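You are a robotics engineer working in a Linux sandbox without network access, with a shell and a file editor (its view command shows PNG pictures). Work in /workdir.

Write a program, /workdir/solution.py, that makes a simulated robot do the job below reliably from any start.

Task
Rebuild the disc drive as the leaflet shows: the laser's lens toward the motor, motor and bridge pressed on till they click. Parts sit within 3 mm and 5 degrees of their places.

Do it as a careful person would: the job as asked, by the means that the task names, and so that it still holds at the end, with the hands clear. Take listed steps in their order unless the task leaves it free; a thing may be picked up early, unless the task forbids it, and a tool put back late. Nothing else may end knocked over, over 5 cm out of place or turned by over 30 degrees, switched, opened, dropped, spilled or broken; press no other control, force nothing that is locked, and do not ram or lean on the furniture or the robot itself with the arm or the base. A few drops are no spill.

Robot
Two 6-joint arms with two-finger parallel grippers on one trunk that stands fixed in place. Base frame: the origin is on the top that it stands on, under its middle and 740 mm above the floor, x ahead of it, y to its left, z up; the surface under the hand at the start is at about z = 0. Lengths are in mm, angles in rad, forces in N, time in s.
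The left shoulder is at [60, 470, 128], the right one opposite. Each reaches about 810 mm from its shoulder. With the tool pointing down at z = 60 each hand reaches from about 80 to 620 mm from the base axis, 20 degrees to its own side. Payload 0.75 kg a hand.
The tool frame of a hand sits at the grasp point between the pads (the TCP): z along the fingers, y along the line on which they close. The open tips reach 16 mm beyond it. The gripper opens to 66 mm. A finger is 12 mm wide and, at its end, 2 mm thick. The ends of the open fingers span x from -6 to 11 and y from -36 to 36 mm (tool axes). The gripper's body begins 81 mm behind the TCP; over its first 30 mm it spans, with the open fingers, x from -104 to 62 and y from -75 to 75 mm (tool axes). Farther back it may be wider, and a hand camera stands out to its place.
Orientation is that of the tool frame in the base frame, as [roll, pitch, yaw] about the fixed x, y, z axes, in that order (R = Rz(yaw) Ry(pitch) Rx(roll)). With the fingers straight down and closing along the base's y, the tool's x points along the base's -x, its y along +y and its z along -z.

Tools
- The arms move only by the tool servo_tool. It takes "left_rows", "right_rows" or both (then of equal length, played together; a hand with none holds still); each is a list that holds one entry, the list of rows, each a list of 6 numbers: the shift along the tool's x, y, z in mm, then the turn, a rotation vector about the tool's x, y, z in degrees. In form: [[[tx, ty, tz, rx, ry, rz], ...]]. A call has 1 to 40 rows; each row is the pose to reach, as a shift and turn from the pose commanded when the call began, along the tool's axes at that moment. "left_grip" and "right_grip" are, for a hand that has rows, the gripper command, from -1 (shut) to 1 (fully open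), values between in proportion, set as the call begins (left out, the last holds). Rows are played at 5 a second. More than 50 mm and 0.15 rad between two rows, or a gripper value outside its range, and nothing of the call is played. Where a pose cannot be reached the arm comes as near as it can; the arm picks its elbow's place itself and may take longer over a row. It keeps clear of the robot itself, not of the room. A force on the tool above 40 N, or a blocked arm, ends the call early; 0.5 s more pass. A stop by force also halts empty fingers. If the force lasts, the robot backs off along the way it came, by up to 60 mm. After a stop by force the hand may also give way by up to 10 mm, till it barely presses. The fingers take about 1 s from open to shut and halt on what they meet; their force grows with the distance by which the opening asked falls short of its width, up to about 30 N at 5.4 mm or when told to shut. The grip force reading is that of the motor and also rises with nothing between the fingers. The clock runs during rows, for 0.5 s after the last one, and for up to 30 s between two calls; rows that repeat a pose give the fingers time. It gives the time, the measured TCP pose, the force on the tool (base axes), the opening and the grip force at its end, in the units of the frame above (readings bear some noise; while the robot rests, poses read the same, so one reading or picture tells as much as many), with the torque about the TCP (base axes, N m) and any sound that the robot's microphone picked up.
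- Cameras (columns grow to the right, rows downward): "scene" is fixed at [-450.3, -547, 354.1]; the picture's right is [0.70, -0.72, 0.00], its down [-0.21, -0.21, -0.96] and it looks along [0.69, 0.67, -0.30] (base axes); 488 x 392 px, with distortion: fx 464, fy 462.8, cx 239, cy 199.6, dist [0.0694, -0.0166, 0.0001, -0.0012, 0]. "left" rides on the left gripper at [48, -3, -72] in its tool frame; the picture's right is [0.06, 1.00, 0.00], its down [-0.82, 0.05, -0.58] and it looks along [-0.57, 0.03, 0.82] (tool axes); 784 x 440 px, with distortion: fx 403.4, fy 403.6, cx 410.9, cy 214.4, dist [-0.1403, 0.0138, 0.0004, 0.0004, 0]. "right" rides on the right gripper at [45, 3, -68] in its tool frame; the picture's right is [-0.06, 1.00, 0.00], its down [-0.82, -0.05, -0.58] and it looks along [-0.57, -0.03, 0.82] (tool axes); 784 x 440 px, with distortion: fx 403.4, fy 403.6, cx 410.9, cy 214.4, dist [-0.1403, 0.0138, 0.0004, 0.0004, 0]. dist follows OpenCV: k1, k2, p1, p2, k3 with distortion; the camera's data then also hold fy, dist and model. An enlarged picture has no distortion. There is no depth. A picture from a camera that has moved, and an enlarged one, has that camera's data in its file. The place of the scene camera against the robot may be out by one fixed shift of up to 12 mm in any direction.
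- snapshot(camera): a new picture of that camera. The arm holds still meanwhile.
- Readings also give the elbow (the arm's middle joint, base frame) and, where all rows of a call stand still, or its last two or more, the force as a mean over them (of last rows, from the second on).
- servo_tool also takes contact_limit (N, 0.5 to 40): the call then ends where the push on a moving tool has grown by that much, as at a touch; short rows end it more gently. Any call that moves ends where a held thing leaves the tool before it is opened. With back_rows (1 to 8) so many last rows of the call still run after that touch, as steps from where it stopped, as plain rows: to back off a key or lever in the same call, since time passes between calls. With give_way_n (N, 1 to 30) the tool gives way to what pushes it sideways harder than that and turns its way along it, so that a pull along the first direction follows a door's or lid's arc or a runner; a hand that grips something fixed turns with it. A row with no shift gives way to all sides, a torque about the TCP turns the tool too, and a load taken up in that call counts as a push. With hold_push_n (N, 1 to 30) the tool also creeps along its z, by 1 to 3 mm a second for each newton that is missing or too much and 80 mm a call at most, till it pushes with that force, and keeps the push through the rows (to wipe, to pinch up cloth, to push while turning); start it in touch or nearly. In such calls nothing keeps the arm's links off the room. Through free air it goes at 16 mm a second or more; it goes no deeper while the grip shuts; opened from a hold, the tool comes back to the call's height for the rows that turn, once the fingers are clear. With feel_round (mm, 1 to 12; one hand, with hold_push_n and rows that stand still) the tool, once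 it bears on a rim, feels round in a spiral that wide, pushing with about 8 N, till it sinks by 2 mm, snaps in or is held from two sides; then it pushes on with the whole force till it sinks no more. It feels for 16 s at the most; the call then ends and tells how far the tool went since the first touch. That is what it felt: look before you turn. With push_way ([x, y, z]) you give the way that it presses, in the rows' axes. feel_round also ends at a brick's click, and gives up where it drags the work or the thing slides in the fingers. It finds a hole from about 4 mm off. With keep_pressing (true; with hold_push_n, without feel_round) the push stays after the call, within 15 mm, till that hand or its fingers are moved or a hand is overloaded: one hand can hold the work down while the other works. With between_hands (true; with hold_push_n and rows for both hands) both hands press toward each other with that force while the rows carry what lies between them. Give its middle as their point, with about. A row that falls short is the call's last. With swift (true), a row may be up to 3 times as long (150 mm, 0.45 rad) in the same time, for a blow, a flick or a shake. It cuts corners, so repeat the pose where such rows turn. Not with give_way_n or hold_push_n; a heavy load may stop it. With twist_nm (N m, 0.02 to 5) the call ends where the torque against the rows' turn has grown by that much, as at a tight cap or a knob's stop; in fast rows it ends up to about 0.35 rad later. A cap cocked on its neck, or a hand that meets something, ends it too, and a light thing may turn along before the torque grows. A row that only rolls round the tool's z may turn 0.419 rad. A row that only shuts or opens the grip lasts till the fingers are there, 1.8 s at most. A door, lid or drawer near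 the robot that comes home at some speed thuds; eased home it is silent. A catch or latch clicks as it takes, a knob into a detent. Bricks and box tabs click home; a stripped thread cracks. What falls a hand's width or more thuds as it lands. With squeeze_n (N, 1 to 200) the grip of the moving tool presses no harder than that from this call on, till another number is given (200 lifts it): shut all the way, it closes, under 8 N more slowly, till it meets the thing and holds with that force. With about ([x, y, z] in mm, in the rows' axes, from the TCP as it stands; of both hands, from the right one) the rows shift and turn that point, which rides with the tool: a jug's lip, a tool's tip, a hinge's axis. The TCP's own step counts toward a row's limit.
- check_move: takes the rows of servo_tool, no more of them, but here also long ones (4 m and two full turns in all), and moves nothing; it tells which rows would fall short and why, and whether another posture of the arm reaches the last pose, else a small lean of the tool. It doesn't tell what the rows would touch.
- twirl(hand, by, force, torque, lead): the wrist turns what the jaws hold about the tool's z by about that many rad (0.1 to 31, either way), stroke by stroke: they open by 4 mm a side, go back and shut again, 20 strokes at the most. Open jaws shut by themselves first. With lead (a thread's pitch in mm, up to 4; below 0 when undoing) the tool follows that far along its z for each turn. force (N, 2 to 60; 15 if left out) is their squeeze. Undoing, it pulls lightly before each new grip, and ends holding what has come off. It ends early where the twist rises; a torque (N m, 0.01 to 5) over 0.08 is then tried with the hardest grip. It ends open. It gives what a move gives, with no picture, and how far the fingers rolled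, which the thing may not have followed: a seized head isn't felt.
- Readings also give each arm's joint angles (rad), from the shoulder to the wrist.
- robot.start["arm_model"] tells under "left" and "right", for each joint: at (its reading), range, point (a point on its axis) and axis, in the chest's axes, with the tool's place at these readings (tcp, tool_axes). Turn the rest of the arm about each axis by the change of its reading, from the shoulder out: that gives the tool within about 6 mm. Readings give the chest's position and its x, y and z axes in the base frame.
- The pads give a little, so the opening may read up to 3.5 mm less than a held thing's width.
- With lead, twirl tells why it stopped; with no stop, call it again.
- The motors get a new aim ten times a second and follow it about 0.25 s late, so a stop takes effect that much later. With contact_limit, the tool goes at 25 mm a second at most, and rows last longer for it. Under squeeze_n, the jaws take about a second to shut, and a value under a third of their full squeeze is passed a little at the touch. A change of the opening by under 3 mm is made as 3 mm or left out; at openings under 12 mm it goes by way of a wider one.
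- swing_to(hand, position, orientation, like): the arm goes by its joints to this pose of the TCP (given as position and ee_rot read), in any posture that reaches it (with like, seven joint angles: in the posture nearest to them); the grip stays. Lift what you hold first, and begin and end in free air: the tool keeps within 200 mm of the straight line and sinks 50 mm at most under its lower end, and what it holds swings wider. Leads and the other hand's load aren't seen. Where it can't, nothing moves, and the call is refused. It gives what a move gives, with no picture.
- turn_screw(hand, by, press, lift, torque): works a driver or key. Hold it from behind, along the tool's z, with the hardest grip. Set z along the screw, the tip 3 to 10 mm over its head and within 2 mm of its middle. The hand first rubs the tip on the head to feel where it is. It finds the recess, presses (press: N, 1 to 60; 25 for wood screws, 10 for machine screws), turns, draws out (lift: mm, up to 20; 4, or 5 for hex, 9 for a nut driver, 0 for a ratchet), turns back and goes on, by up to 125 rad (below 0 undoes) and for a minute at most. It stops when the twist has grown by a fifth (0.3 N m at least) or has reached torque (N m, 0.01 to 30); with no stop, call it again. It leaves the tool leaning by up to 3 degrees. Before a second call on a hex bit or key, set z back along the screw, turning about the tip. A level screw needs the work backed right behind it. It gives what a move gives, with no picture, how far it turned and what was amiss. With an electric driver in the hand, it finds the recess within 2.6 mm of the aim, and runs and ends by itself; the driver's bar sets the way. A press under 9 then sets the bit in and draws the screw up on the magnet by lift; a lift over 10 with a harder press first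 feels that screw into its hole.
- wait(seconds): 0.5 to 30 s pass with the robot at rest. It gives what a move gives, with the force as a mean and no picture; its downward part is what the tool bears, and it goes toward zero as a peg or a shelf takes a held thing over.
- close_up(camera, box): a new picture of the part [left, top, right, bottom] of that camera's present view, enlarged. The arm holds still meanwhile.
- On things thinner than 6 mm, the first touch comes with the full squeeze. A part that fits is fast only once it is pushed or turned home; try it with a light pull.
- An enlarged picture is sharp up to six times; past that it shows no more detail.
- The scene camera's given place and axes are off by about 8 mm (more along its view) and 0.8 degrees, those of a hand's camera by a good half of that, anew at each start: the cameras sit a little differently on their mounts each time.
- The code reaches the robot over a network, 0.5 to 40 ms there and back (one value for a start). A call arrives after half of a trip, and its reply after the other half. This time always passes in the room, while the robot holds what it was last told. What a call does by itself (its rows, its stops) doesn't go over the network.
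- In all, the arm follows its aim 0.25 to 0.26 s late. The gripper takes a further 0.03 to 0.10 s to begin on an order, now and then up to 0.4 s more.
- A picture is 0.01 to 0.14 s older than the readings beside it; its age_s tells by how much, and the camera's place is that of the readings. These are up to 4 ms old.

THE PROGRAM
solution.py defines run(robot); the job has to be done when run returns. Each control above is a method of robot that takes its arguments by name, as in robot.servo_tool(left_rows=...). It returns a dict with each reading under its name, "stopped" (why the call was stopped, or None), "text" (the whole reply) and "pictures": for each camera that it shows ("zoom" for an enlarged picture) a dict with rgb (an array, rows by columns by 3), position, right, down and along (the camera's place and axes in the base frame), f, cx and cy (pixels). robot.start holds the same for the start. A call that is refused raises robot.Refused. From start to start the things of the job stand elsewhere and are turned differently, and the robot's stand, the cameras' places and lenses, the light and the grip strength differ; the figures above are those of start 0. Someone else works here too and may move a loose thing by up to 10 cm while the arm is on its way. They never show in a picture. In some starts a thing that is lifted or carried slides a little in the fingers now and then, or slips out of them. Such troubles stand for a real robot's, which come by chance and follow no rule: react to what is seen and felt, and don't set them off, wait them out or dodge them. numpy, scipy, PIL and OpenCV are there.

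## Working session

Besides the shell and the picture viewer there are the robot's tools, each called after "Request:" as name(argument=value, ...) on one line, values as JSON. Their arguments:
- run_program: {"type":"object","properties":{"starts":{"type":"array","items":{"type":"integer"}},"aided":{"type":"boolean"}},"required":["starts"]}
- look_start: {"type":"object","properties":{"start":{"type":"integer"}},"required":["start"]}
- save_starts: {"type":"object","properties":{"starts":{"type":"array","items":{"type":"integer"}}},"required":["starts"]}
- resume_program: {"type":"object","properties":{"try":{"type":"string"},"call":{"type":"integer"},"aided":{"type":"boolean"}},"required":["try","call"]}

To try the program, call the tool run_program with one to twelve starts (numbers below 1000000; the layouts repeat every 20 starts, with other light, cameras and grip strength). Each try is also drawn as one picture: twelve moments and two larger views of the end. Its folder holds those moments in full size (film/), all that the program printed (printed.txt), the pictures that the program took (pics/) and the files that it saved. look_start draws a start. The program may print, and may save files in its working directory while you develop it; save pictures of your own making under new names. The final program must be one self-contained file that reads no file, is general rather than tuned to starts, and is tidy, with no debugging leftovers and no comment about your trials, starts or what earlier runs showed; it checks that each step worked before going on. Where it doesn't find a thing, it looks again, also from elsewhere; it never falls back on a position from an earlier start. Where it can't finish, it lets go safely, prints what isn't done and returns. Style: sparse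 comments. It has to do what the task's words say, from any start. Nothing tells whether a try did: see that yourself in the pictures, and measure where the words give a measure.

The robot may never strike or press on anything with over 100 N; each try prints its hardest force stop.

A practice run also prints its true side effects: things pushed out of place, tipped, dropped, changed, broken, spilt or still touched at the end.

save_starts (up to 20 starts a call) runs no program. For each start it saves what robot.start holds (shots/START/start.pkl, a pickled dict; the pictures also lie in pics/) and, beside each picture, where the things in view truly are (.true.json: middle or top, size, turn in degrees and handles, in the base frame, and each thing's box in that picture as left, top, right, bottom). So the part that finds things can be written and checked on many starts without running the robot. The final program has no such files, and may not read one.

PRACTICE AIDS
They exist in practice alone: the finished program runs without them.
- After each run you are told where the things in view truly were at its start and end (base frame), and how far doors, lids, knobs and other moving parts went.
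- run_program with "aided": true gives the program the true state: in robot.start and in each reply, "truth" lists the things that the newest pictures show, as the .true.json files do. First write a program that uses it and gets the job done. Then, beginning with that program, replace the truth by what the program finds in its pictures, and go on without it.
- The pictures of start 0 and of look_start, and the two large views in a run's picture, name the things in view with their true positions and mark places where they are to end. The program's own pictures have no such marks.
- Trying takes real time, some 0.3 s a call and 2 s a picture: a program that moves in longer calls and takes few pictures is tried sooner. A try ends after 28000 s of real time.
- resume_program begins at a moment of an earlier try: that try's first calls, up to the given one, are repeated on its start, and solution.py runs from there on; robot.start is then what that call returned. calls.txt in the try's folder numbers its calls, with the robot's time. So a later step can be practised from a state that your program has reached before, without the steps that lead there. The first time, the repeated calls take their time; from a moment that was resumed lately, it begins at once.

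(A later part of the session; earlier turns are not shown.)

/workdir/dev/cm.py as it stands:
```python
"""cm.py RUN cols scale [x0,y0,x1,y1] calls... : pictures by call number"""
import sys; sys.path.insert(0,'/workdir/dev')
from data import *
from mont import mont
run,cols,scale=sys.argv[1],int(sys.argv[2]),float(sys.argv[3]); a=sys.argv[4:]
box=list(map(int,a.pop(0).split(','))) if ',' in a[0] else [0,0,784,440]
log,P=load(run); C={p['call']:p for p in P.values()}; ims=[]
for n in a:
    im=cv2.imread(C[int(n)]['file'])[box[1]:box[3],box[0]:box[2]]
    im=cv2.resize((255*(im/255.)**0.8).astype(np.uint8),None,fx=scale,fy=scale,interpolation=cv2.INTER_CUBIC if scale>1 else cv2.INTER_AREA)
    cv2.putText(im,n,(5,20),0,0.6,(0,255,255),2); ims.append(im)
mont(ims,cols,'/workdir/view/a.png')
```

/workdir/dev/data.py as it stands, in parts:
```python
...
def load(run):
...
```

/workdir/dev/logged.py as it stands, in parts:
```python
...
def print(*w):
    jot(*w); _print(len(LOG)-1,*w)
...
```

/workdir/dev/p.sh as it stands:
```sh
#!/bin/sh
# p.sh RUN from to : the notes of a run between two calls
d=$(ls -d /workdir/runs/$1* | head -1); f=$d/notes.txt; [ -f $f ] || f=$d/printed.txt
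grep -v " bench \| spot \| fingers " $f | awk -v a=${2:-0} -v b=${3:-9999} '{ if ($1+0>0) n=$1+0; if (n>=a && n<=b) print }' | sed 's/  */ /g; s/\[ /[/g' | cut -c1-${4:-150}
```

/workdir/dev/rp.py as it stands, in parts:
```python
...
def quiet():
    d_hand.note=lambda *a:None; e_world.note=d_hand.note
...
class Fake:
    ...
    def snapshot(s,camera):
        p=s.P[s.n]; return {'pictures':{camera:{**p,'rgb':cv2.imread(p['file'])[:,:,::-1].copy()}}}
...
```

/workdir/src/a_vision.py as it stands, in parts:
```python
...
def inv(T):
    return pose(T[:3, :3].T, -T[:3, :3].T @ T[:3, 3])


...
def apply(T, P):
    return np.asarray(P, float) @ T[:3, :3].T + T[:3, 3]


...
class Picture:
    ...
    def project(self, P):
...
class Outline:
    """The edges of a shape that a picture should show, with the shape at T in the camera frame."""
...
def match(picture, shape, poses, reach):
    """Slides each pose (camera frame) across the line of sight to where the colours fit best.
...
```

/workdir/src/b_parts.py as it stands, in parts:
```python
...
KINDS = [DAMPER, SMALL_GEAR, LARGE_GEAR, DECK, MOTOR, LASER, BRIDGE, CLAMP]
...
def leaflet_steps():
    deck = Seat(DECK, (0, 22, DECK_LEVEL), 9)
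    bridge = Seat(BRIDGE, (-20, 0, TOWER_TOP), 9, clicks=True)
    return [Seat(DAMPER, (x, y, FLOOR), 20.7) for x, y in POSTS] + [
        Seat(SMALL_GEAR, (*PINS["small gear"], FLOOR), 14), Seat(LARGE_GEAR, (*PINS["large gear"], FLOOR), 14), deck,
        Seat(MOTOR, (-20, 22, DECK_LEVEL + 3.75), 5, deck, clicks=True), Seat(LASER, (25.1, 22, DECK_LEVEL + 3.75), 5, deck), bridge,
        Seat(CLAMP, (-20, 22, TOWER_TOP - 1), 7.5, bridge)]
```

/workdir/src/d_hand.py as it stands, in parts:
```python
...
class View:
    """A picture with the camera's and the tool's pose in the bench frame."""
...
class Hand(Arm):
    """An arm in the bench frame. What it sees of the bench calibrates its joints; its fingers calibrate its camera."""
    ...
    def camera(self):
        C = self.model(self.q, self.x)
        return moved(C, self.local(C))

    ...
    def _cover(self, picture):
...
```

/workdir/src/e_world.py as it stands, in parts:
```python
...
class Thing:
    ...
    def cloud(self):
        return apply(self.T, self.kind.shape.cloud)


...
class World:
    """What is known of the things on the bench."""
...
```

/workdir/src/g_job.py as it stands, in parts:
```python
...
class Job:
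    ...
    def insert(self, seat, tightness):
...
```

View /workdir/view/a.png

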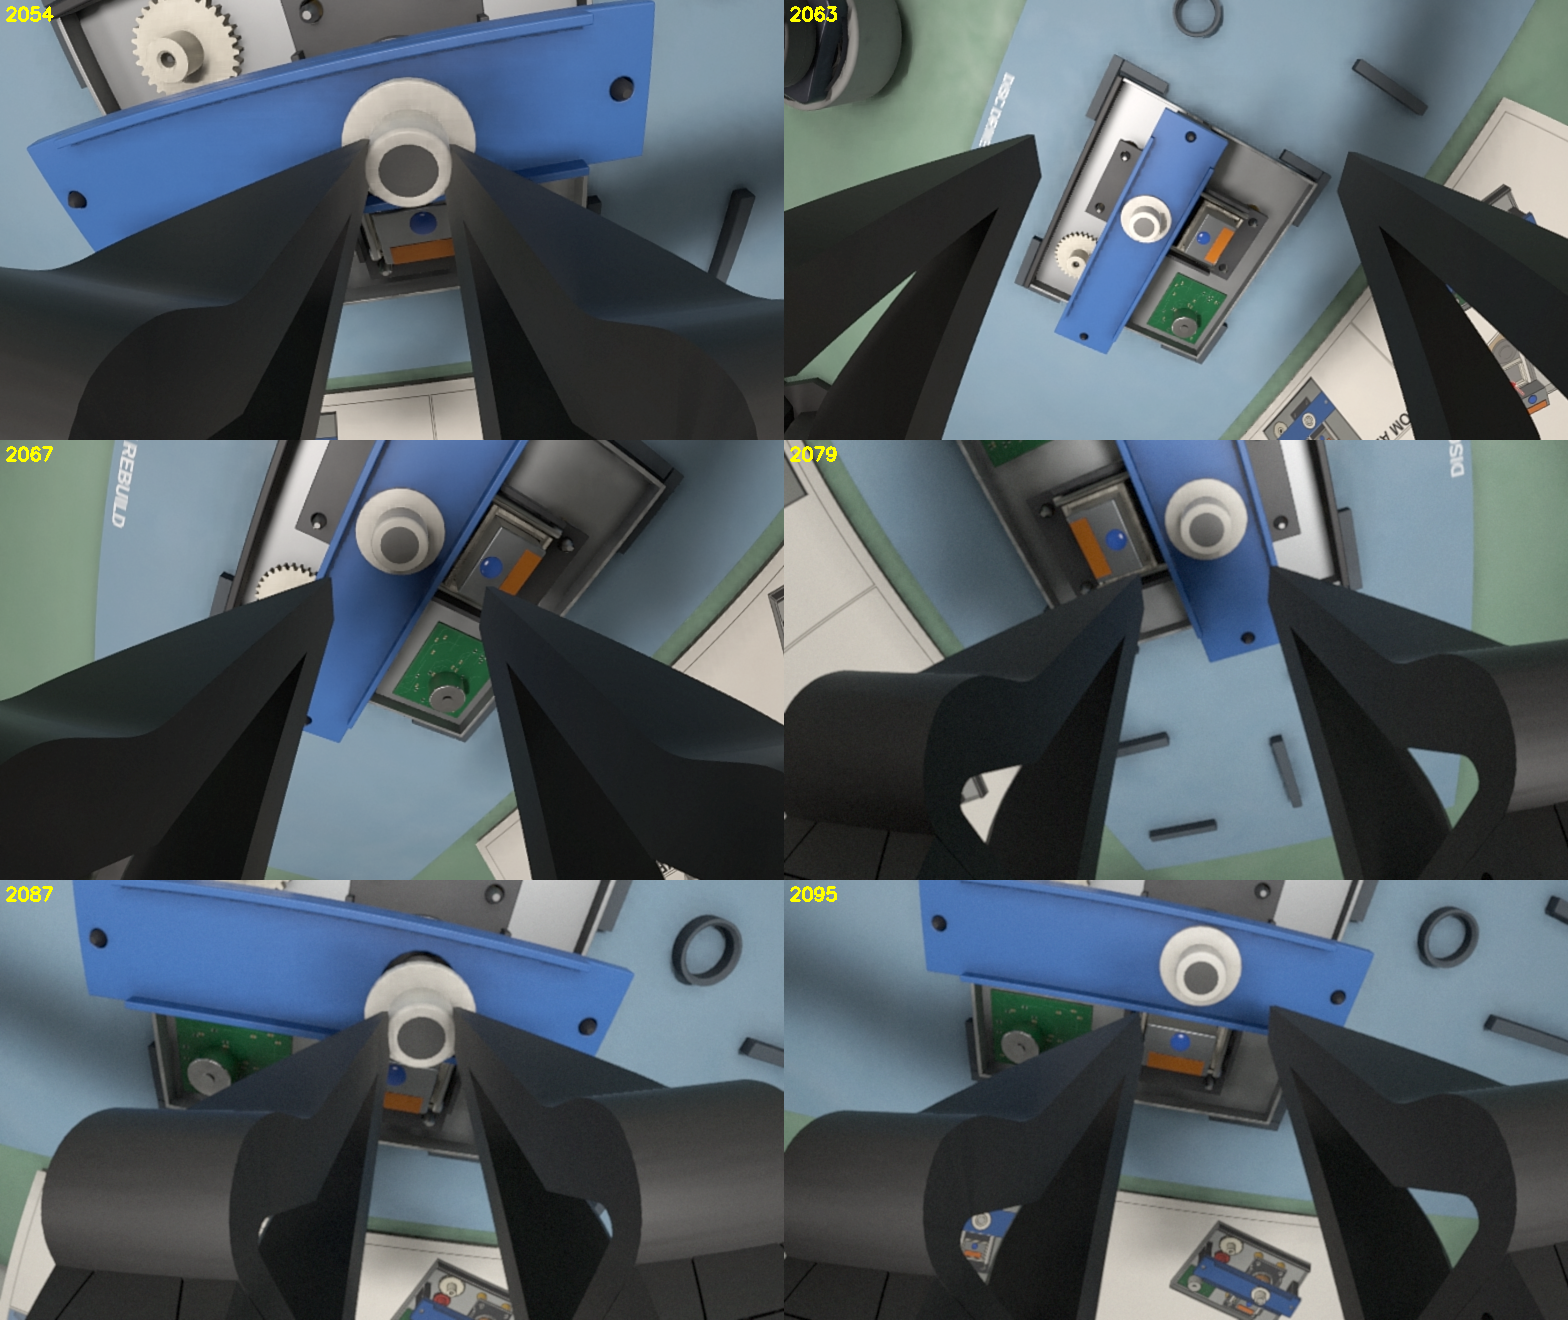

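```bash
cd /workdir && dev/p.sh 018_start118 262 1870 190; grep -i "small gear\|true\|hardest" runs/018_start118/printed.txt | head -20; ls shots | head -30
```

```text
277 plan right cost 4.2 seat tool [-4. -359. 26.] [-0. 0.56 -0.83] [-0.09 -0.83 -0.56]
282 inspect small gear [-4.6 -349.2 16.5] yaw -88.9 tilt 146.8 q 0.62 (e 0.87 m 0.86 c 0.80 s 1.00) moved [-0.1 8.2 -1.7]
366 plan right cost 44.4 rest tool [-5. -351. 24.] [-0.01 0.55 -0.84] [0.02 -0.84 -0.55]
369 take miss [-0.5 -0. -0.1] None [0.6 -0.3 3.6]
370 gripped 21.0 33.0
456 plan right cost 45.3 rest tool [-4. -356. 21.] [-0.01 0.55 -0.84] [-0.02 0.84 0.55]
460 shaken 0.54 0.83
460 inspect small gear [-6.4 -348.1 15.8] yaw -109.9 tilt 145.6 q 0.53 (e 0.79 m 0.80 c 0.75 s 1.00) moved [-1.4 1.2 -0.6]
530 plan right cost 46.0 rest tool [-7. -355. 20.] [0.03 0.56 -0.83] [0.03 0.83 0.56]
533 take miss [0.2 1. -0.2] None [2.7 0. 0.3]
534 gripped 21.0 33.0
607 plan right cost 47.4 rest tool [-7. -355. 20.] [0.03 0.56 -0.83] [0.03 0.83 0.56]
610 shaken 0.55 0.86
610 inspect small gear [-6.3 -348.4 17.2] yaw -113.8 tilt 143.7 q 0.51 (e 0.74 m 0.73 c 0.79 s 1.02) moved [1.3 -0.2 1.6]
699 plan right cost 49.8 rest tool [2. -343. 23.] [-0.29 0.2 -0.94] [-0.71 -0.7 0.07]
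703 inspect small gear [-5.3 -348.5 16.7] yaw 171.7 tilt 148.5 q 0.60 (e 0.86 m 0.84 c 0.78 s 0.87) moved [-0.4 -0.5 -1. ]
786 plan right cost 51.0 rest tool [-5. -355. 22.] [0.01 0.52 -0.85] [-0.1 0.85 0.52]
790 inspect small gear [-5.4 -346.5 13.8] yaw 172.9 tilt 145.7 q 0.46 (e 0.73 m 0.73 c 0.74 s 1.00) moved [-0.4 2.3 -2.6]
827 plan right cost 49.4 rest tool [-5. -353. 18.] [-0.02 0.56 -0.83] [-0.1 0.82 0.56]
830 take miss [1. 0.4 1.2] None [0.3 -3.6 6.8]
831 gripped 21.0 33.0
875 plan right cost 50.0 rest tool [-5. -353. 18.] [-0.02 0.56 -0.83] [-0.1 0.82 0.56]
878 shaken 0.54 0.86
878 inspect small gear [-4.3 -348.8 17.6] yaw 167.1 tilt 142.6 q 0.52 (e 0.74 m 0.74 c 0.81 s 1.00) moved [2.9 -2.2 4. ]
961 plan right cost 49.1 rest tool [3. -342. 24.] [-0.18 0.14 -0.97] [-0.6 -0.8 -0. ]
965 inspect small gear [-3.6 -348.3 16.3] yaw 171.8 tilt 151.8 q 0.59 (e 0.84 m 0.83 c 0.80 s 0.81) moved [-0.6 -0.4 -2. ]
1041 plan right cost 52.6 rest tool [-3. -349. 24.] [0.04 0.47 -0.88] [-0.14 -0.87 -0.47]
1044 inspect small gear [-4.2 -349.5 16.5] yaw -111.7 tilt 149.9 q 0.64 (e 0.89 m 0.86 c 0.81 s 0.96) moved [-0.5 -0.9 0.3]
1124 plan right cost 51.3 rest tool [-4. -351. 24.] [0.05 0.5 -0.87] [-0.07 -0.86 -0.5 ]
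1127 take miss [0.7 1.5 -0.3] None [1. 0.5 3. ]
1128 take miss [-0. 1. -1.3] None [2.3 0.1 1.7]
1129 gripped 21.0 32.8
1216 plan right cost 51.3 rest tool [-4. -351. 24.] [0.05 0.5 -0.87] [-0.07 -0.86 -0.5 ]
1219 inspect small gear [-4. -349.6 16.4] yaw -88.4 tilt 150.7 q 0.64 (e 0.89 m 0.88 c 0.81 s 1.04) moved [-0.2 -0.2 -0.1]
1299 plan right cost 52.3 rest tool [-4. -351. 24.] [0. 0.49 -0.87] [0.02 -0.87 -0.49]
1302 take miss [-0.9 1.2 -0.4] None [0.2 -1.1 3.4]
1303 take miss [-1.6 1.1 -1.2] None [-0.2 -1. 2.5]
1304 take miss [-1. -0.4 -1.6] None [-3.9 0.3 -0.3]
1305 gripped 21.0 32.7
1389 plan right cost 53.4 rest tool [-4. -356. 22.] [0. 0.49 -0.87] [-0.02 0.87 0.49]
1393 shaken 0.58 0.81
1393 inspect small gear [-4.4 -349. 17. ] yaw 173.3 tilt 149.7 q 0.53 (e 0.78 m 0.78 c 0.77 s 1.00) moved [-0.3 0.7 0.6]
1479 plan right cost 55.1 rest tool [-4. -355. 22.] [0.01 0.5 -0.86] [-0.13 0.86 0.5 ]
1482 take miss [0.8 0.8 0.4] None [0.2 -1.2 3.2]
1483 gripped 21.0 32.7
1572 plan right cost 55.9 rest tool [-4. -350. 25.] [0.01 0.5 -0.86] [-0.13 -0.86 -0.5 ]
1576 inspect small gear [-3.2 -349.7 16. ] yaw -133.5 tilt 150.7 q 0.64 (e 0.89 m 0.87 c 0.82 s 1.00) moved [1.2 -0.8 -1. ]
1647 plan right cost 56.3 rest tool [-3. -351. 24.] [0.02 0.49 -0.87] [-0.16 -0.86 -0.48]
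1650 take miss [-0.2 0.7 -0.9] None [0.9 -1.2 4. ]
1651 gripped 21.2 33.1
1730 plan right cost 58.0 rest tool [-3. -351. 24.] [0.02 0.49 -0.87] [-0.16 -0.86 -0.48]
1733 inspect small gear [-4.2 -350.3 16.7] yaw -111.6 tilt 151.3 q 0.64 (e 0.88 m 0.86 c 0.82 s 0.95) moved [-0.9 -0.7 0.6]
1825 plan right cost 58.1 rest tool [-4. -351. 25.] [0.02 0.48 -0.88] [-0.07 -0.87 -0.48]
1828 take miss [0.1 0.3 0.7] None [1.3 0. 3.5]
1829 gripped 12.8 32.8
1834 in hand small gear score 0.77 m 0.73 n 40 change [-0.7 -0.2 8.8 0.2 -2.8 11.2] open 12.8 True
1839 inspect small gear [-44.7 -194.5 10.7] yaw 11.0 tilt 0.3 q 0.72 (e 0.83 m 0.82 c 0.76 s 1.00) moved [-0.5 -0.6 1. ]
1839 plan left cost 11.9 seat tool [-48. -187. 39.] [0.27 -0.56 -0.79] [-0.35 0.71 -0.62]
1845 inspect small gear [-45.1 -193.3 8. ] yaw 31.5 tilt 0.2 q 0.79 (e 0.87 m 0.85 c 0.82 s 1.00) moved [-0.5 1.2 -2.7]
1845 plan left cost 16.0 seat tool [-49. -187. 34.] [0.32 -0.53 -0.79] [-0.41 0.67 -0.62]
1848 take miss [-1.5 0.2 -0.8] None [-2.5 13. 0.1]
1849 gripped 12.0 33.1
1854 in hand small gear score 0.67 m 0.68 n 118 change [-0.4 -0. -0.1 0.9 -0.1 0.9] open 12.0 True
1854 line up [-1.6 -3.7 27.5] turn 0.5
1858 in hand small gear score 0.69 m 0.71 n 117 change [0. -0. -0.1 0.2 -0.2 0.1] open 12.0 True
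1858 line up [0.2 -0.4 17.1] turn 0.5
1860 in hand small gear score 0.71 m 0.72 n 118 change [0.4 0.2 -0.6 -0.5 1.7 0.3] open 12.0 True
1860 lowered to 6 [0.5 -0.5 12.1] turn 1.1 force [-3.1 4.8 8.7] None
1862 in hand small gear score 0.73 m 0.72 n 119 change [0. -0.1 0.1 0.2 0.6 0.1] open 12.0 True
1862 line up [1.4 0.1 20.1] turn 1.9
1866 in hand small gear score 0.71 m 0.70 n 118 change [-0. -0. 0. 0.1 -0. -0. ] open 12.0 True
1866 line up [0. -0.6 19.3] turn 1.2
1867 felt nd): it sank and bears again, or is held from two sides; the comm [0.3 1.4 0.4]
1869 in hand small gear score 0.74 m 0.64 n 119 change [0.5 0. -0.7 0.1 2.4 0.4] open 12.0 True
1869 lowered to -1.5 [-0.4 -0.2 0.7] turn 3.2 force [-2. 0. 4.3] None
372 trouble: the fingers missed the small gear
536 trouble: the fingers missed the small gear
833 trouble: the fingers missed the small gear
1131 trouble: the fingers missed the small gear
1307 trouble: the fingers missed the small gear
1485 trouble: the fingers missed the small gear
1653 trouble: the fingers missed the small gear
0
1
10
11
12
13
14
15
16
17
18
19
2
3
4
5
6
7
8
9
```

```bash
cd /workdir && ls shots/18 shots/18/pics; python3 - <<'E'
import json,glob
for f in glob.glob('/workdir/shots/18/pics/*.true.json'):
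    d=json.load(open(f))
    for t in (d if isinstance(d,list) else d.get('things',d)):
        if 'gear' in str(t): print(f[-22:],t)
E
python3 dev/cm.py 018_start118 3 3.0 330,10,520,150 282 460 703 790 965 1044; cat dev/t_v.py | head -50; cat dev/st.py
```

```text
shots/18:
pics
start.pkl

shots/18/pics:
000_left.json
000_left.png
000_left.true.json
000_right.json
000_right.png
000_right.true.json
000_scene.json
000_scene.png
000_scene.true.json
cs/000_scene.true.json {'name': 'large gear', 'centre': [315.0, -228.0, 17.0], 'size': [36.0, 36.0, 17.0], 'yaw': -137.0, 'tilt': 0, 'foot_top_z': [8.0, 25.0], 'box': [291, 251, 309, 265]}
cs/000_scene.true.json {'name': 'small gear', 'centre': [270.0, -369.0, 13.0], 'size': [23.0, 23.0, 17.0], 'yaw': -13.0, 'tilt': 38, 'foot_top_z': [-2.0, 29.0], 'box': [301, 295, 315, 308]}
cs/000_right.true.json {'name': 'large gear', 'centre': [315.0, -228.0, 17.0], 'size': [36.0, 36.0, 17.0], 'yaw': -137.0, 'tilt': 0, 'foot_top_z': [8.0, 25.0], 'box': [302, 17, 352, 68]}
cs/000_right.true.json {'name': 'small gear', 'centre': [270.0, -369.0, 13.0], 'size': [23.0, 23.0, 17.0], 'yaw': -13.0, 'tilt': 38, 'foot_top_z': [-2.0, 29.0], 'box': [132, -17, 168, 20]}
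ics/000_left.true.json {'name': 'large gear', 'centre': [315.0, -228.0, 17.0], 'size': [36.0, 36.0, 17.0], 'yaw': -137.0, 'tilt': 0, 'foot_top_z': [8.0, 25.0], 'box': [-17, 44, -11, 63]}
ics/000_left.true.json {'name': 'small gear', 'centre': [270.0, -369.0, 13.0], 'size': [23.0, 23.0, 17.0], 'yaw': -13.0, 'tilt': 38, 'foot_top_z': [-2.0, 29.0]}
from rp import *
D=pickle.load(open('views.pkl','rb'))
def ready(p):
    p.tone=cv2.GaussianBlur(np.sqrt(p.rgb.astype(np.float32)+20)*20,(0,0),0.7); soft=cv2.GaussianBlur(p.tone,(0,0),0.6); gx,gy=(cv2.Sobel(soft,cv2.CV_32F,*d)/8 for d in((1,0),(0,1))); p.slopes=np.dstack([(gx*gx).sum(2),(gx*gy).sum(2),(gy*gy).sum(2)]); return p
if __name__=='__main__':
    kind=[k for k in KINDS if k.name.startswith(sys.argv[1])][0]; s=int(sys.argv[2]); out=[]
    for d in D:
        if d['kind']==kind.name and (len(sys.argv)<4 or str(d['call']) in sys.argv[3:]):
            q=ready(d['pic']); T=inv(d['C'])@d['T']; uv=q.project(apply(T,kind.shape.cloud)); a=np.maximum(uv.min(0)-25,0).astype(int); b=(uv.max(0)+25).astype(int)
            im=cv2.resize((255*(q.rgb[a[1]:b[1],a[0]:b[0],::-1]/255.)**0.8).astype(np.uint8),None,fx=s,fy=s,interpolation=cv2.INTER_CUBIC)
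            cv2.putText(im,str(d['call']),(5,20),0,0.6,(0,255,255),2); out.append(im)
    mont(out,3,'../view/a.png')
"""a job as checkpointed, without a robot"""
import sys,glob,pickle,zlib,io,time
sys.path[:0]=['/workdir/src','/workdir/dev']
from g_job import *
import g_job
np.set_printoptions(precision=2,suppress=True,linewidth=170)
class NoRobot:
    class Refused(Exception): pass
    def check_move(s,**k): return {'text':'fine'}
def state(run,call):
    f=io.BytesIO(zlib.decompress(open(glob.glob(f'/workdir/runs/{run}*')[0]+f'/state_{call}.bin','rb').read())); n,pics=pickle.load(f)
    class U(pickle.Unpickler):
        def persistent_load(s,i):
            if i=='robot': return NoRobot()
            a,b=i.split(':')
            if a=='kind': return [k for k in KINDS if k.name==b][0]
            if a=='class': return vars(g_job)[b]
            p=Picture.__new__(Picture); vars(p).update(pics[b]); return p
    return U(f).load()
```

View /workdir/view/a.png

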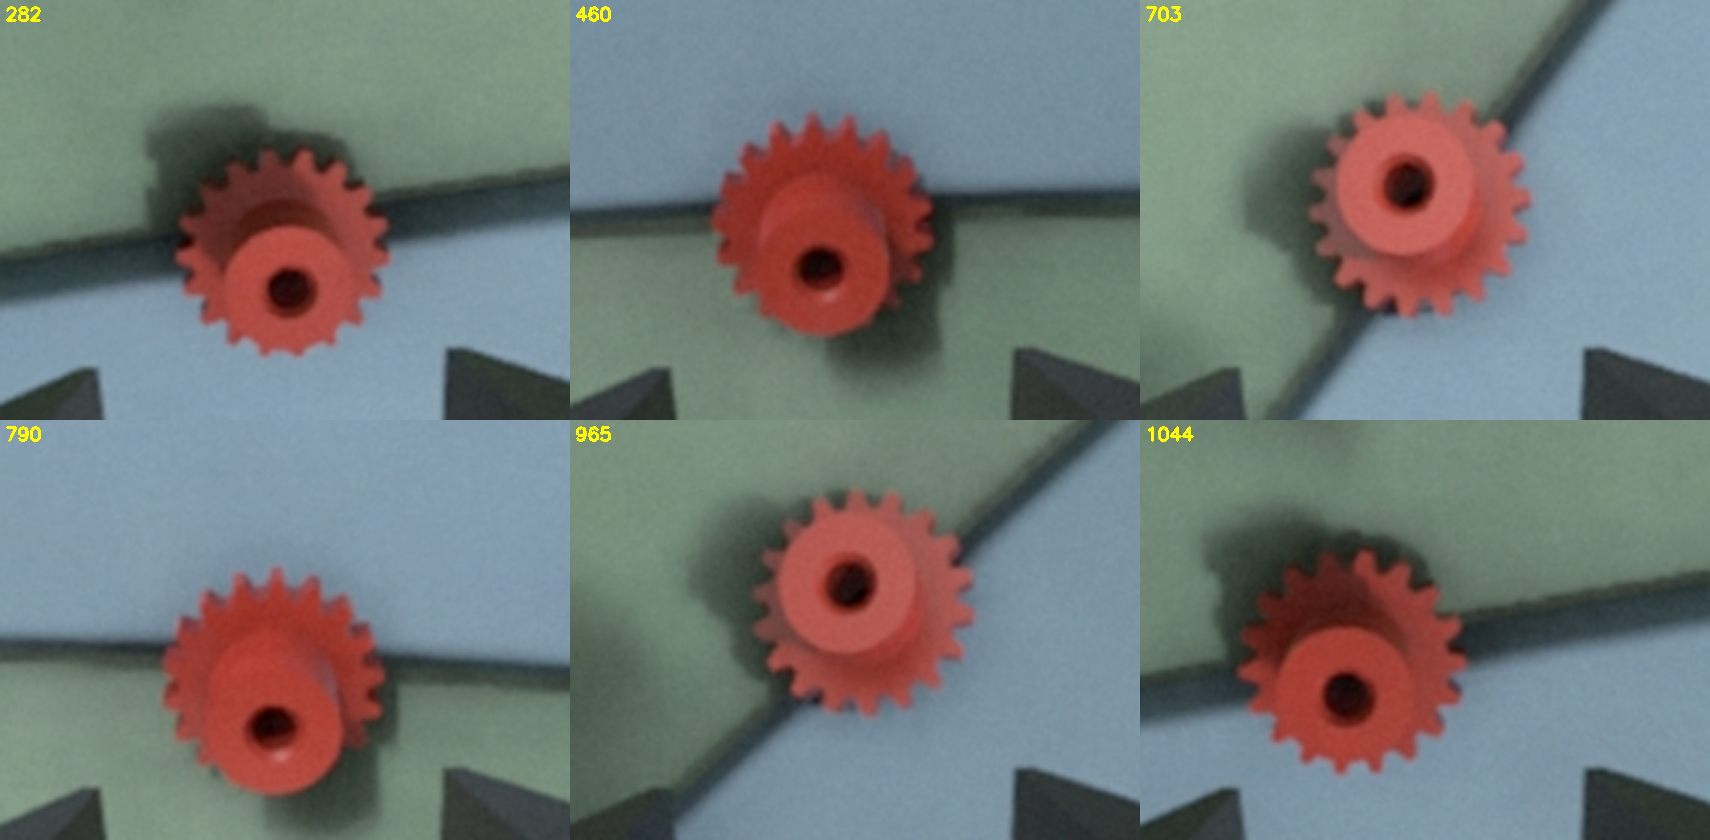

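```bash
cd /workdir/dev && cat rp.py; cat t_fall4.py; cat ed.py; cat logged.py
```

```text
"""replays the Hands of a job run; gives views by call number"""
from bundle import *
import pickle,glob,time
from g_job import *
import d_hand,e_world,os
def quiet():
    d_hand.note=lambda *a:None; e_world.note=d_hand.note
def views(run):
    """views as saved by the run itself"""
    log,P=load(run); d=glob.glob(f'/workdir/runs/{run}*')[0]; N=pickle.load(open(d+'/notes.pkl','rb'))
    return log,{p['call']:p for p in P.values()},N
class Fake:
    def __init__(s,run):
        s.log,s.P,s.N=views(run); s.start=dict(s.log[0][2]); d=glob.glob(f'/workdir/runs/{run}*')[0]
        s.start['pictures']={c:{**p,'rgb':cv2.imread(f'{d}/pics/000_{c}.png')[:,:,::-1].copy()} for c,p in s.start['pictures'].items()}
    def snapshot(s,camera):
        p=s.P[s.n]; return {'pictures':{camera:{**p,'rgb':cv2.imread(p['file'])[:,:,::-1].copy()}}}
def replay(run,calls,side=None):
    F=Fake(run); H={h:Hand(F,h) for h in('left','right')}; out={}
    for n in sorted(F.P):
        if n>max(calls): break
        h=H[F.P[n]['hand']]
        if side and h.side!=side: continue
        if n in calls or len(h.sightings)<6:
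            F.n=n; h.take(F.P[n]['read']); v=h.look(); v.mount=h.mount; v.opening=h.opening
            if n in calls: out[n]=v
    return out,F
from st import *
from t_v import ready
V=pickle.load(open('deckv.pkl','rb'))
for n,v in sorted(V.items()):
    W=World(); W.leaflet_ys=np.arange(-210.,211,15)
    for s in leaflet_steps()[:6]:
        t=Thing(s.kind,s.T,0.8); t.seat=s; W.things.append(t)
    W.hints[DECK]=np.array([10,60,22.]); ready(v.picture); t0=time.time()
    import e_world; e_world.note=lambda *a:None
    W.notice(v,True)
    print(n,round(time.time()-t0))
    for t in W.things:
        if not t.seat: print('    ',t.kind.name,describe(t))
def edit(p,pairs):
    p='/workdir/src/'+p; s=open(p).read()
    for a,b in pairs:
        assert s.count(a)==1,(p,a,s.count(a))
        s=s.replace(a,b)
    open(p,'w').write(s)
def between(p,a,b,new):
    p='/workdir/src/'+p; s=open(p).read(); assert s.count(a)==1,(a,s.count(a))
    i=s.index(a); j=s.index(b,i+1) if b else len(s)
    open(p,'w').write(s[:i]+new+s[j:])


import pickle as _pickle, time as _time, traceback as _tb
class _Logged:
    def __init__(s,robot):
        s._r=robot; s.start=robot.start; s.Refused=robot.Refused; s._log=[('start',{},s._slim(robot.start))]; s._n=0
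    def _slim(s,r):
        d={k:v for k,v in r.items() if k!='pictures'}
        d['pictures']={c:{k:v for k,v in p.items() if k!='rgb'} for c,p in r.get('pictures',{}).items()}
        return d
    def __getattr__(s,name):
        def f(**kw):
            r=getattr(s._r,name)(**kw); s._log.append((name,kw,s._slim(r))); return r
        return f
NOTES=[]
RESUME=None
import io as _io, zlib as _zlib, base64 as _b64
def _t():
    return [r['time_s'] for _,_,r in LOG if 'time_s' in r][-1]
def checkpoint(job,seat):
    jot(len(LOG)-1,'=====',seat.kind.name,'t',_t())
    class P(_pickle.Pickler):
        def persistent_id(s,o):
            if isinstance(o,_Logged): return 'robot'
            if isinstance(o,Kind): return 'kind:'+o.name
            if isinstance(o,Picture): return 'picture:'+[h.side for h in job.hands if h.open_picture is o][0]
            if isinstance(o,type) and globals().get(o.__name__) is o: return 'class:'+o.__name__
    pics={h.side:{k:v for k,v in vars(h.open_picture).items() if k not in('rgb','tone','slopes')} for h in job.hands}
    f=_io.BytesIO(); _pickle.dump((len(LOG)-1,pics),f); P(f,2).dump(job)
    open('state_%d.bin'%(len(LOG)-1),'wb').write(_zlib.compress(f.getvalue()))
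def restored(robot):
    f=_io.BytesIO(_zlib.decompress(_b64.b85decode(RESUME))); n,pics=_pickle.load(f)
    class U(_pickle.Unpickler):
        def persistent_load(s,i):
            if i=='robot': return robot
            a,b=i.split(':')
            if a=='kind': return [k for k in KINDS if k.name==b][0]
            if a=='class': return globals()[b]
            p=Picture.__new__(Picture); vars(p).update(pics[b]); return p
    job=U(f).load(); LOG[:0]=[('pad',{},{'time_s':0,'pictures':{}})]*n
    for old,new in zip(job.seats,leaflet_steps()):
        for k,v in vars(new).items():
            if k!='part': setattr(old,k,v)
    return job
_print=print
def jot(*w):
    with open('notes.txt','a') as f: _print(*w,file=f)
def print(*w):
    jot(*w); _print(len(LOG)-1,*w)
DROPS=0
_rng=None
def inject(job,path):
    global _rng,DROPS
    if _rng is None: _rng=np.random.default_rng(int(abs(sum(LOG[-1][2].get('right_position',[1]))+sum(job.hand.x)*1000)*1000))
    if DROPS and len(path)>10 and _rng.random()<DROP_P.get(job.load.kind.name,0.3):
        hand=job.hand; DROPS-=1
        xy=np.array([hand.model(q,hand.x)@inv(hand.mount) for q in path])[:,:2,3]
        w=np.where((np.abs(xy)<[95,105]).all(1),1.0,0.25); w[-3:]=0; w[:2]=0
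        k=_rng.choice(len(path),p=w/w.sum())
        hand.follow(path[:k-1]); hand.follow(path[k-1:k+2],learn=False,**{hand.side+'_grip':min(1.0,(job.load.width+6)/33-1)}); hand.grip(0,5)
        print('INJECTED drop of',job.load.kind.name,hand.tool()[:3,3].round())
        job.check_load()
DROP_P={'damper':0.12,'deck':0.5,'bridge':0.5}
_run=run
def run(robot):
    robot=_Logged(robot); t0=_time.time(); c0=_time.process_time()
    global LOG; LOG=robot._log
    try: _run(robot)
    except Exception: print(_tb.format_exc()[-1500:])
    finally:
        _pickle.dump(robot._log,open('log.pkl','wb')); _pickle.dump(NOTES,open('notes.pkl','wb'))
        print('calls',len(robot._log),'pics',sum(n in('snapshot','close_up') for n,_,_ in robot._log),'real',round(_time.time()-t0),'cpu',round(_time.process_time()-c0),'began',round(t0)%100000)
```

```bash
cd /workdir/dev && cat > nv.py <<'E'
"""views rebuilt from a run's notes"""
import sys; sys.path[:0]=['/workdir/src','/workdir/dev']
from rp import *
import re
np.set_printoptions(precision=2,suppress=True,linewidth=170)
KN={k.name:k for k in KINDS}
_F={}
def fake(run):
    if run not in _F:
        F=Fake(run); F.H={h:Hand(F,h) for h in('left','right')}; F.V={n[1]:n for n in F.N if n[0]=='view'}; _F[run]=F
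    return _F[run]
def noted(run,call):
    F=fake(run); _,_,side,camera,mount,opening,cast,anchored,hd,things=F.V[call]
    h=F.H[side]; h.mount,h.opening=mount,opening; F.n=call
    p=Picture(F.snapshot(side)['pictures'][side]); p.covered=h._cover(p); p.cast=cast
    v=View(p,camera,camera@inv(mount)); v.anchored,v.height_doubt=anchored,hd; v.mount=mount
    W=World(); W.leaflet_ys=np.arange(-210.,211,15); seats=leaflet_steps()
    for name,T,seated,q in things:
        t=Thing(KN[name],T,q); t.seat=seats[0] if seated else None; W.things.append(t)
    return v,W
def inspects(run):
    d=glob.glob(f'/workdir/runs/{run}*')[0]; out=[]
    for l in open(d+'/notes.txt'):
        m=re.match(r'(\d+) inspect ([a-z ]+) \[([^\]]*)\] yaw (\S+) tilt (\S+) q (\S+)',l)
        if m: out.append((int(m[1]),KN[m[2]],np.array(m[3].split(),float),float(m[5]),float(m[6])))
    return out
def drawn(v,things,margin=30,s=3,label=''):
    q=v.picture; uv=np.vstack([q.project(apply(v.back,t.cloud())) for t in things]); a=np.maximum(uv.min(0)-margin,0).astype(int); b=(uv.max(0)+margin).astype(int)
    im=cv2.resize((255*(q.rgb[a[1]:b[1],a[0]:b[0],::-1]/255.)**0.8).astype(np.uint8),None,fx=s,fy=s,interpolation=cv2.INTER_CUBIC)
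    for t,c in zip(things,[(0,255,255),(255,255,0),(255,0,255)]):
        for p in Outline(q,t.kind.shape,v.back@t.T).drawn(v.back@t.T)[0]: cv2.circle(im,tuple(np.int32((p-a+0.5)*s)),1,c,-1)
    cv2.putText(im,label,(5,20),0,0.6,(255,255,255),2); return im
quiet()
E
python3 - <<'E'
import sys; sys.path.insert(0,'/workdir/dev')
from nv import *
import json
for s in range(20):
    seen={}
    for f in glob.glob(f'/workdir/shots/{s}/pics/*.true.json'):
        d=json.load(open(f))
        for t in (d if isinstance(d,list) else d.get('things',d)):
            if t.get('tilt',0)>3: seen[t['name']]=(t['tilt'],t['centre'])
    if seen: print(s,seen)
for d in sorted(glob.glob('/workdir/runs/01[4578]_*')):
    run=os.path.basename(d)
    try: I=[(c,k.name,t,q) for c,k,p,t,q in inspects(run) if t>8]
    except Exception as e: continue
    if I: print(run,I)
E
```

```text
0 {'rubber damper': (90, [389.0, -226.0, 7.0])}
3 {'rubber damper': (90, [441.0, -252.0, 7.0])}
7 {'laser block': (21, [69.0, -131.0, 14.0]), 'spindle motor': (33, [299.0, -320.0, 15.0])}
10 {'laser block': (27, [356.0, -374.0, 12.0]), 'spindle motor': (88, [299.0, -381.0, 13.0])}
12 {'rubber damper': (90, [305.0, -374.0, 7.0])}
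13 {'spindle motor': (88, [443.0, -285.0, 13.0])}
15 {'laser block': (21, [117.0, -168.0, 13.0]), 'small gear': (38, [432.0, -319.0, 14.0])}
18 {'rubber damper': (90, [226.0, -377.0, 7.0]), 'small gear': (38, [270.0, -369.0, 13.0])}
017_start101 [(232, 'damper', 89.2, 0.82), (238, 'damper', 88.6, 0.63), (243, 'damper', 89.5, 0.72), (251, 'damper', 88.5, 0.63), (259, 'damper', 89.7, 0.75), (263, 'damper', 88.8, 0.62), (270, 'damper', 89.4, 0.71), (279, 'damper', 88.8, 0.62), (285, 'damper', 89.6, 0.75), (289, 'damper', 88.8, 0.63), (295, 'damper', 89.8, 0.71), (299, 'damper', 88.6, 0.62), (306, 'damper', 89.5, 0.73), (310, 'damper', 88.5, 0.63), (317, 'damper', 89.3, 0.71), (321, 'damper', 88.6, 0.63), (324, 'damper', 88.8, 0.67), (333, 'damper', 88.7, 0.64), (341, 'damper', 89.5, 0.71), (345, 'damper', 88.5, 0.64), (348, 'damper', 89.0, 0.63), (357, 'damper', 88.8, 0.63), (364, 'damper', 89.4, 0.71), (368, 'damper', 88.6, 0.62), (374, 'damper', 89.8, 0.73), (378, 'damper', 88.5, 0.63), (381, 'damper', 88.6, 0.65), (391, 'damper', 88.8, 0.62), (396, 'damper', 89.7, 0.73), (399, 'damper', 89.0, 0.65), (406, 'damper', 89.5, 0.72), (411, 'damper', 89.0, 0.64), (416, 'damper', 89.3, 0.74), (421, 'damper', 88.4, 0.63), (428, 'damper', 89.6, 0.73), (434, 'damper', 88.6, 0.65), (437, 'damper', 89.1, 0.66), (446, 'damper', 88.7, 0.64), (451, 'damper', 89.4, 0.71), (456, 'damper', 88.5, 0.62), (461, 'damper', 89.5, 0.73), (465, 'damper', 88.6, 0.62), (469, 'damper', 89.4, 0.71), (473, 'damper', 88.9, 0.66), (476, 'damper', 89.1, 0.67), (485, 'damper', 89.1, 0.63), (490, 'damper', 89.4, 0.72), (495, 'damper', 89.0, 0.63), (501, 'damper', 89.9, 0.76), (504, 'damper', 88.8, 0.62), (512, 'damper', 89.5, 0.74), (517, 'damper', 88.6, 0.63), (522, 'damper', 89.4, 0.73), (526, 'damper', 88.6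, 0.62), (530, 'damper', 89.4, 0.74), (533, 'damper', 89.0, 0.63), (538, 'damper', 89.7, 0.72), (542, 'damper', 88.7, 0.62), (548, 'damper', 89.5, 0.72), (559, 'damper', 89.7, 0.72), (565, 'damper', 89.2, 0.65), (574, 'damper', 89.0, 0.62), (581, 'damper', 89.6, 0.74), (588, 'damper', 89.6, 0.75), (594, 'damper', 89.3, 0.68), (603, 'damper', 88.8, 0.63), (610, 'damper', 89.9, 0.69), (625, 'damper', 89.6, 0.65)]
017_start118 [(117, 'damper', 89.9, 0.81), (121, 'damper', 89.4, 0.7), (125, 'damper', 89.2, 0.73), (129, 'damper', 89.5, 0.68), (133, 'damper', 88.9, 0.71), (137, 'damper', 89.5, 0.7), (141, 'damper', 89.4, 0.72), (145, 'damper', 89.2, 0.69), (202, 'damper', 89.2, 0.72), (206, 'damper', 89.4, 0.71), (210, 'damper', 89.5, 0.73), (214, 'damper', 89.4, 0.7), (218, 'damper', 89.2, 0.7), (222, 'damper', 89.7, 0.7), (226, 'damper', 89.3, 0.72), (230, 'damper', 89.5, 0.68), (262, 'damper', 89.4, 0.72), (266, 'damper', 89.2, 0.7), (270, 'damper', 89.0, 0.73), (274, 'damper', 89.3, 0.71), (278, 'damper', 88.8, 0.72), (282, 'damper', 89.4, 0.7), (286, 'damper', 89.5, 0.73), (290, 'damper', 89.2, 0.7), (294, 'damper', 89.2, 0.72), (298, 'damper', 89.4, 0.71), (302, 'damper', 88.8, 0.71), (306, 'damper', 89.6, 0.71), (310, 'damper', 89.4, 0.71), (314, 'damper', 89.4, 0.71), (318, 'damper', 89.7, 0.73), (322, 'damper', 89.3, 0.67), (326, 'damper', 89.5, 0.71), (330, 'damper', 89.3, 0.7), (334, 'damper', 89.4, 0.72), (338, 'damper', 89.5, 0.7), (342, 'damper', 89.1, 0.71), (346, 'damper', 89.2, 0.68), (350, 'damper', 89.1, 0.72), (354, 'damper', 89.1, 0.67), (358, 'damper', 88.9, 0.71), (362, 'damper', 89.4, 0.69), (366, 'damper', 89.4, 0.72), (370, 'damper', 89.6, 0.7), (374, 'damper', 89.7, 0.71), (378, 'damper', 89.4, 0.71), (382, 'damper', 89.4, 0.72), (386, 'damper', 89.4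, 0.71), (390, 'damper', 89.3, 0.73), (394, 'damper', 89.2, 0.7), (398, 'damper', 89.2, 0.73), (402, 'damper', 89.2, 0.67), (406, 'damper', 89.3, 0.73), (410, 'damper', 89.4, 0.69), (414, 'damper', 89.2, 0.69), (418, 'damper', 89.4, 0.7), (422, 'damper', 89.2, 0.73), (426, 'damper', 89.4, 0.7), (430, 'damper', 89.2, 0.72), (434, 'damper', 89.4, 0.71), (438, 'damper', 89.2, 0.72), (442, 'damper', 89.1, 0.67), (446, 'damper', 89.3, 0.73), (450, 'damper', 89.3, 0.71), (454, 'damper', 89.3, 0.72), (458, 'damper', 89.1, 0.68), (462, 'damper', 89.3, 0.68), (466, 'damper', 89.2, 0.69), (470, 'damper', 89.2, 0.71), (474, 'damper', 89.4, 0.7), (478, 'damper', 88.9, 0.7), (482, 'damper', 89.2, 0.69), (486, 'damper', 89.5, 0.7), (490, 'damper', 89.4, 0.71), (494, 'damper', 89.5, 0.72), (498, 'damper', 89.5, 0.7), (502, 'damper', 89.7, 0.71), (506, 'damper', 89.4, 0.72), (510, 'damper', 89.2, 0.72), (514, 'damper', 89.6, 0.69), (518, 'damper', 89.4, 0.73), (522, 'damper', 89.5, 0.7), (526, 'damper', 89.1, 0.72), (530, 'damper', 89.4, 0.68), (534, 'damper', 89.0, 0.71), (538, 'damper', 89.4, 0.7), (542, 'damper', 89.6, 0.7), (546, 'damper', 89.5, 0.72)]
018_start118 [(167, 'damper', 86.2, 0.78), (190, 'damper', 89.4, 0.72), (282, 'small gear', 146.8, 0.62), (460, 'small gear', 145.6, 0.53), (610, 'small gear', 143.7, 0.51), (703, 'small gear', 148.5, 0.6), (790, 'small gear', 145.7, 0.46), (878, 'small gear', 142.6, 0.52), (965, 'small gear', 151.8, 0.59), (1044, 'small gear', 149.9, 0.64), (1219, 'small gear', 150.7, 0.64), (1393, 'small gear', 149.7, 0.53), (1576, 'small gear', 150.7, 0.64), (1733, 'small gear', 151.3, 0.64)]
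018_start120 [(165, 'damper', 89.8, 0.65)]
018_start123 [(118, 'damper', 20.9, 0.33), (121, 'damper', 89.9, 0.67)]
018_start130 [(260, 'motor', 88.5, 0.66), (301, 'laser block', 24.6, 0.68), (304, 'laser block', 25.7, 0.8)]
018_start132 [(132, 'damper', 88.8, 0.56), (135, 'damper', 88.4, 0.63)]
018_start133 [(332, 'motor', 88.9, 0.59), (347, 'motor', 89.0, 0.57), (350, 'motor', 87.6, 0.49)]
018_start135 [(204, 'small gear', 36.2, 0.67), (318, 'laser block', 20.5, 0.67)]
```

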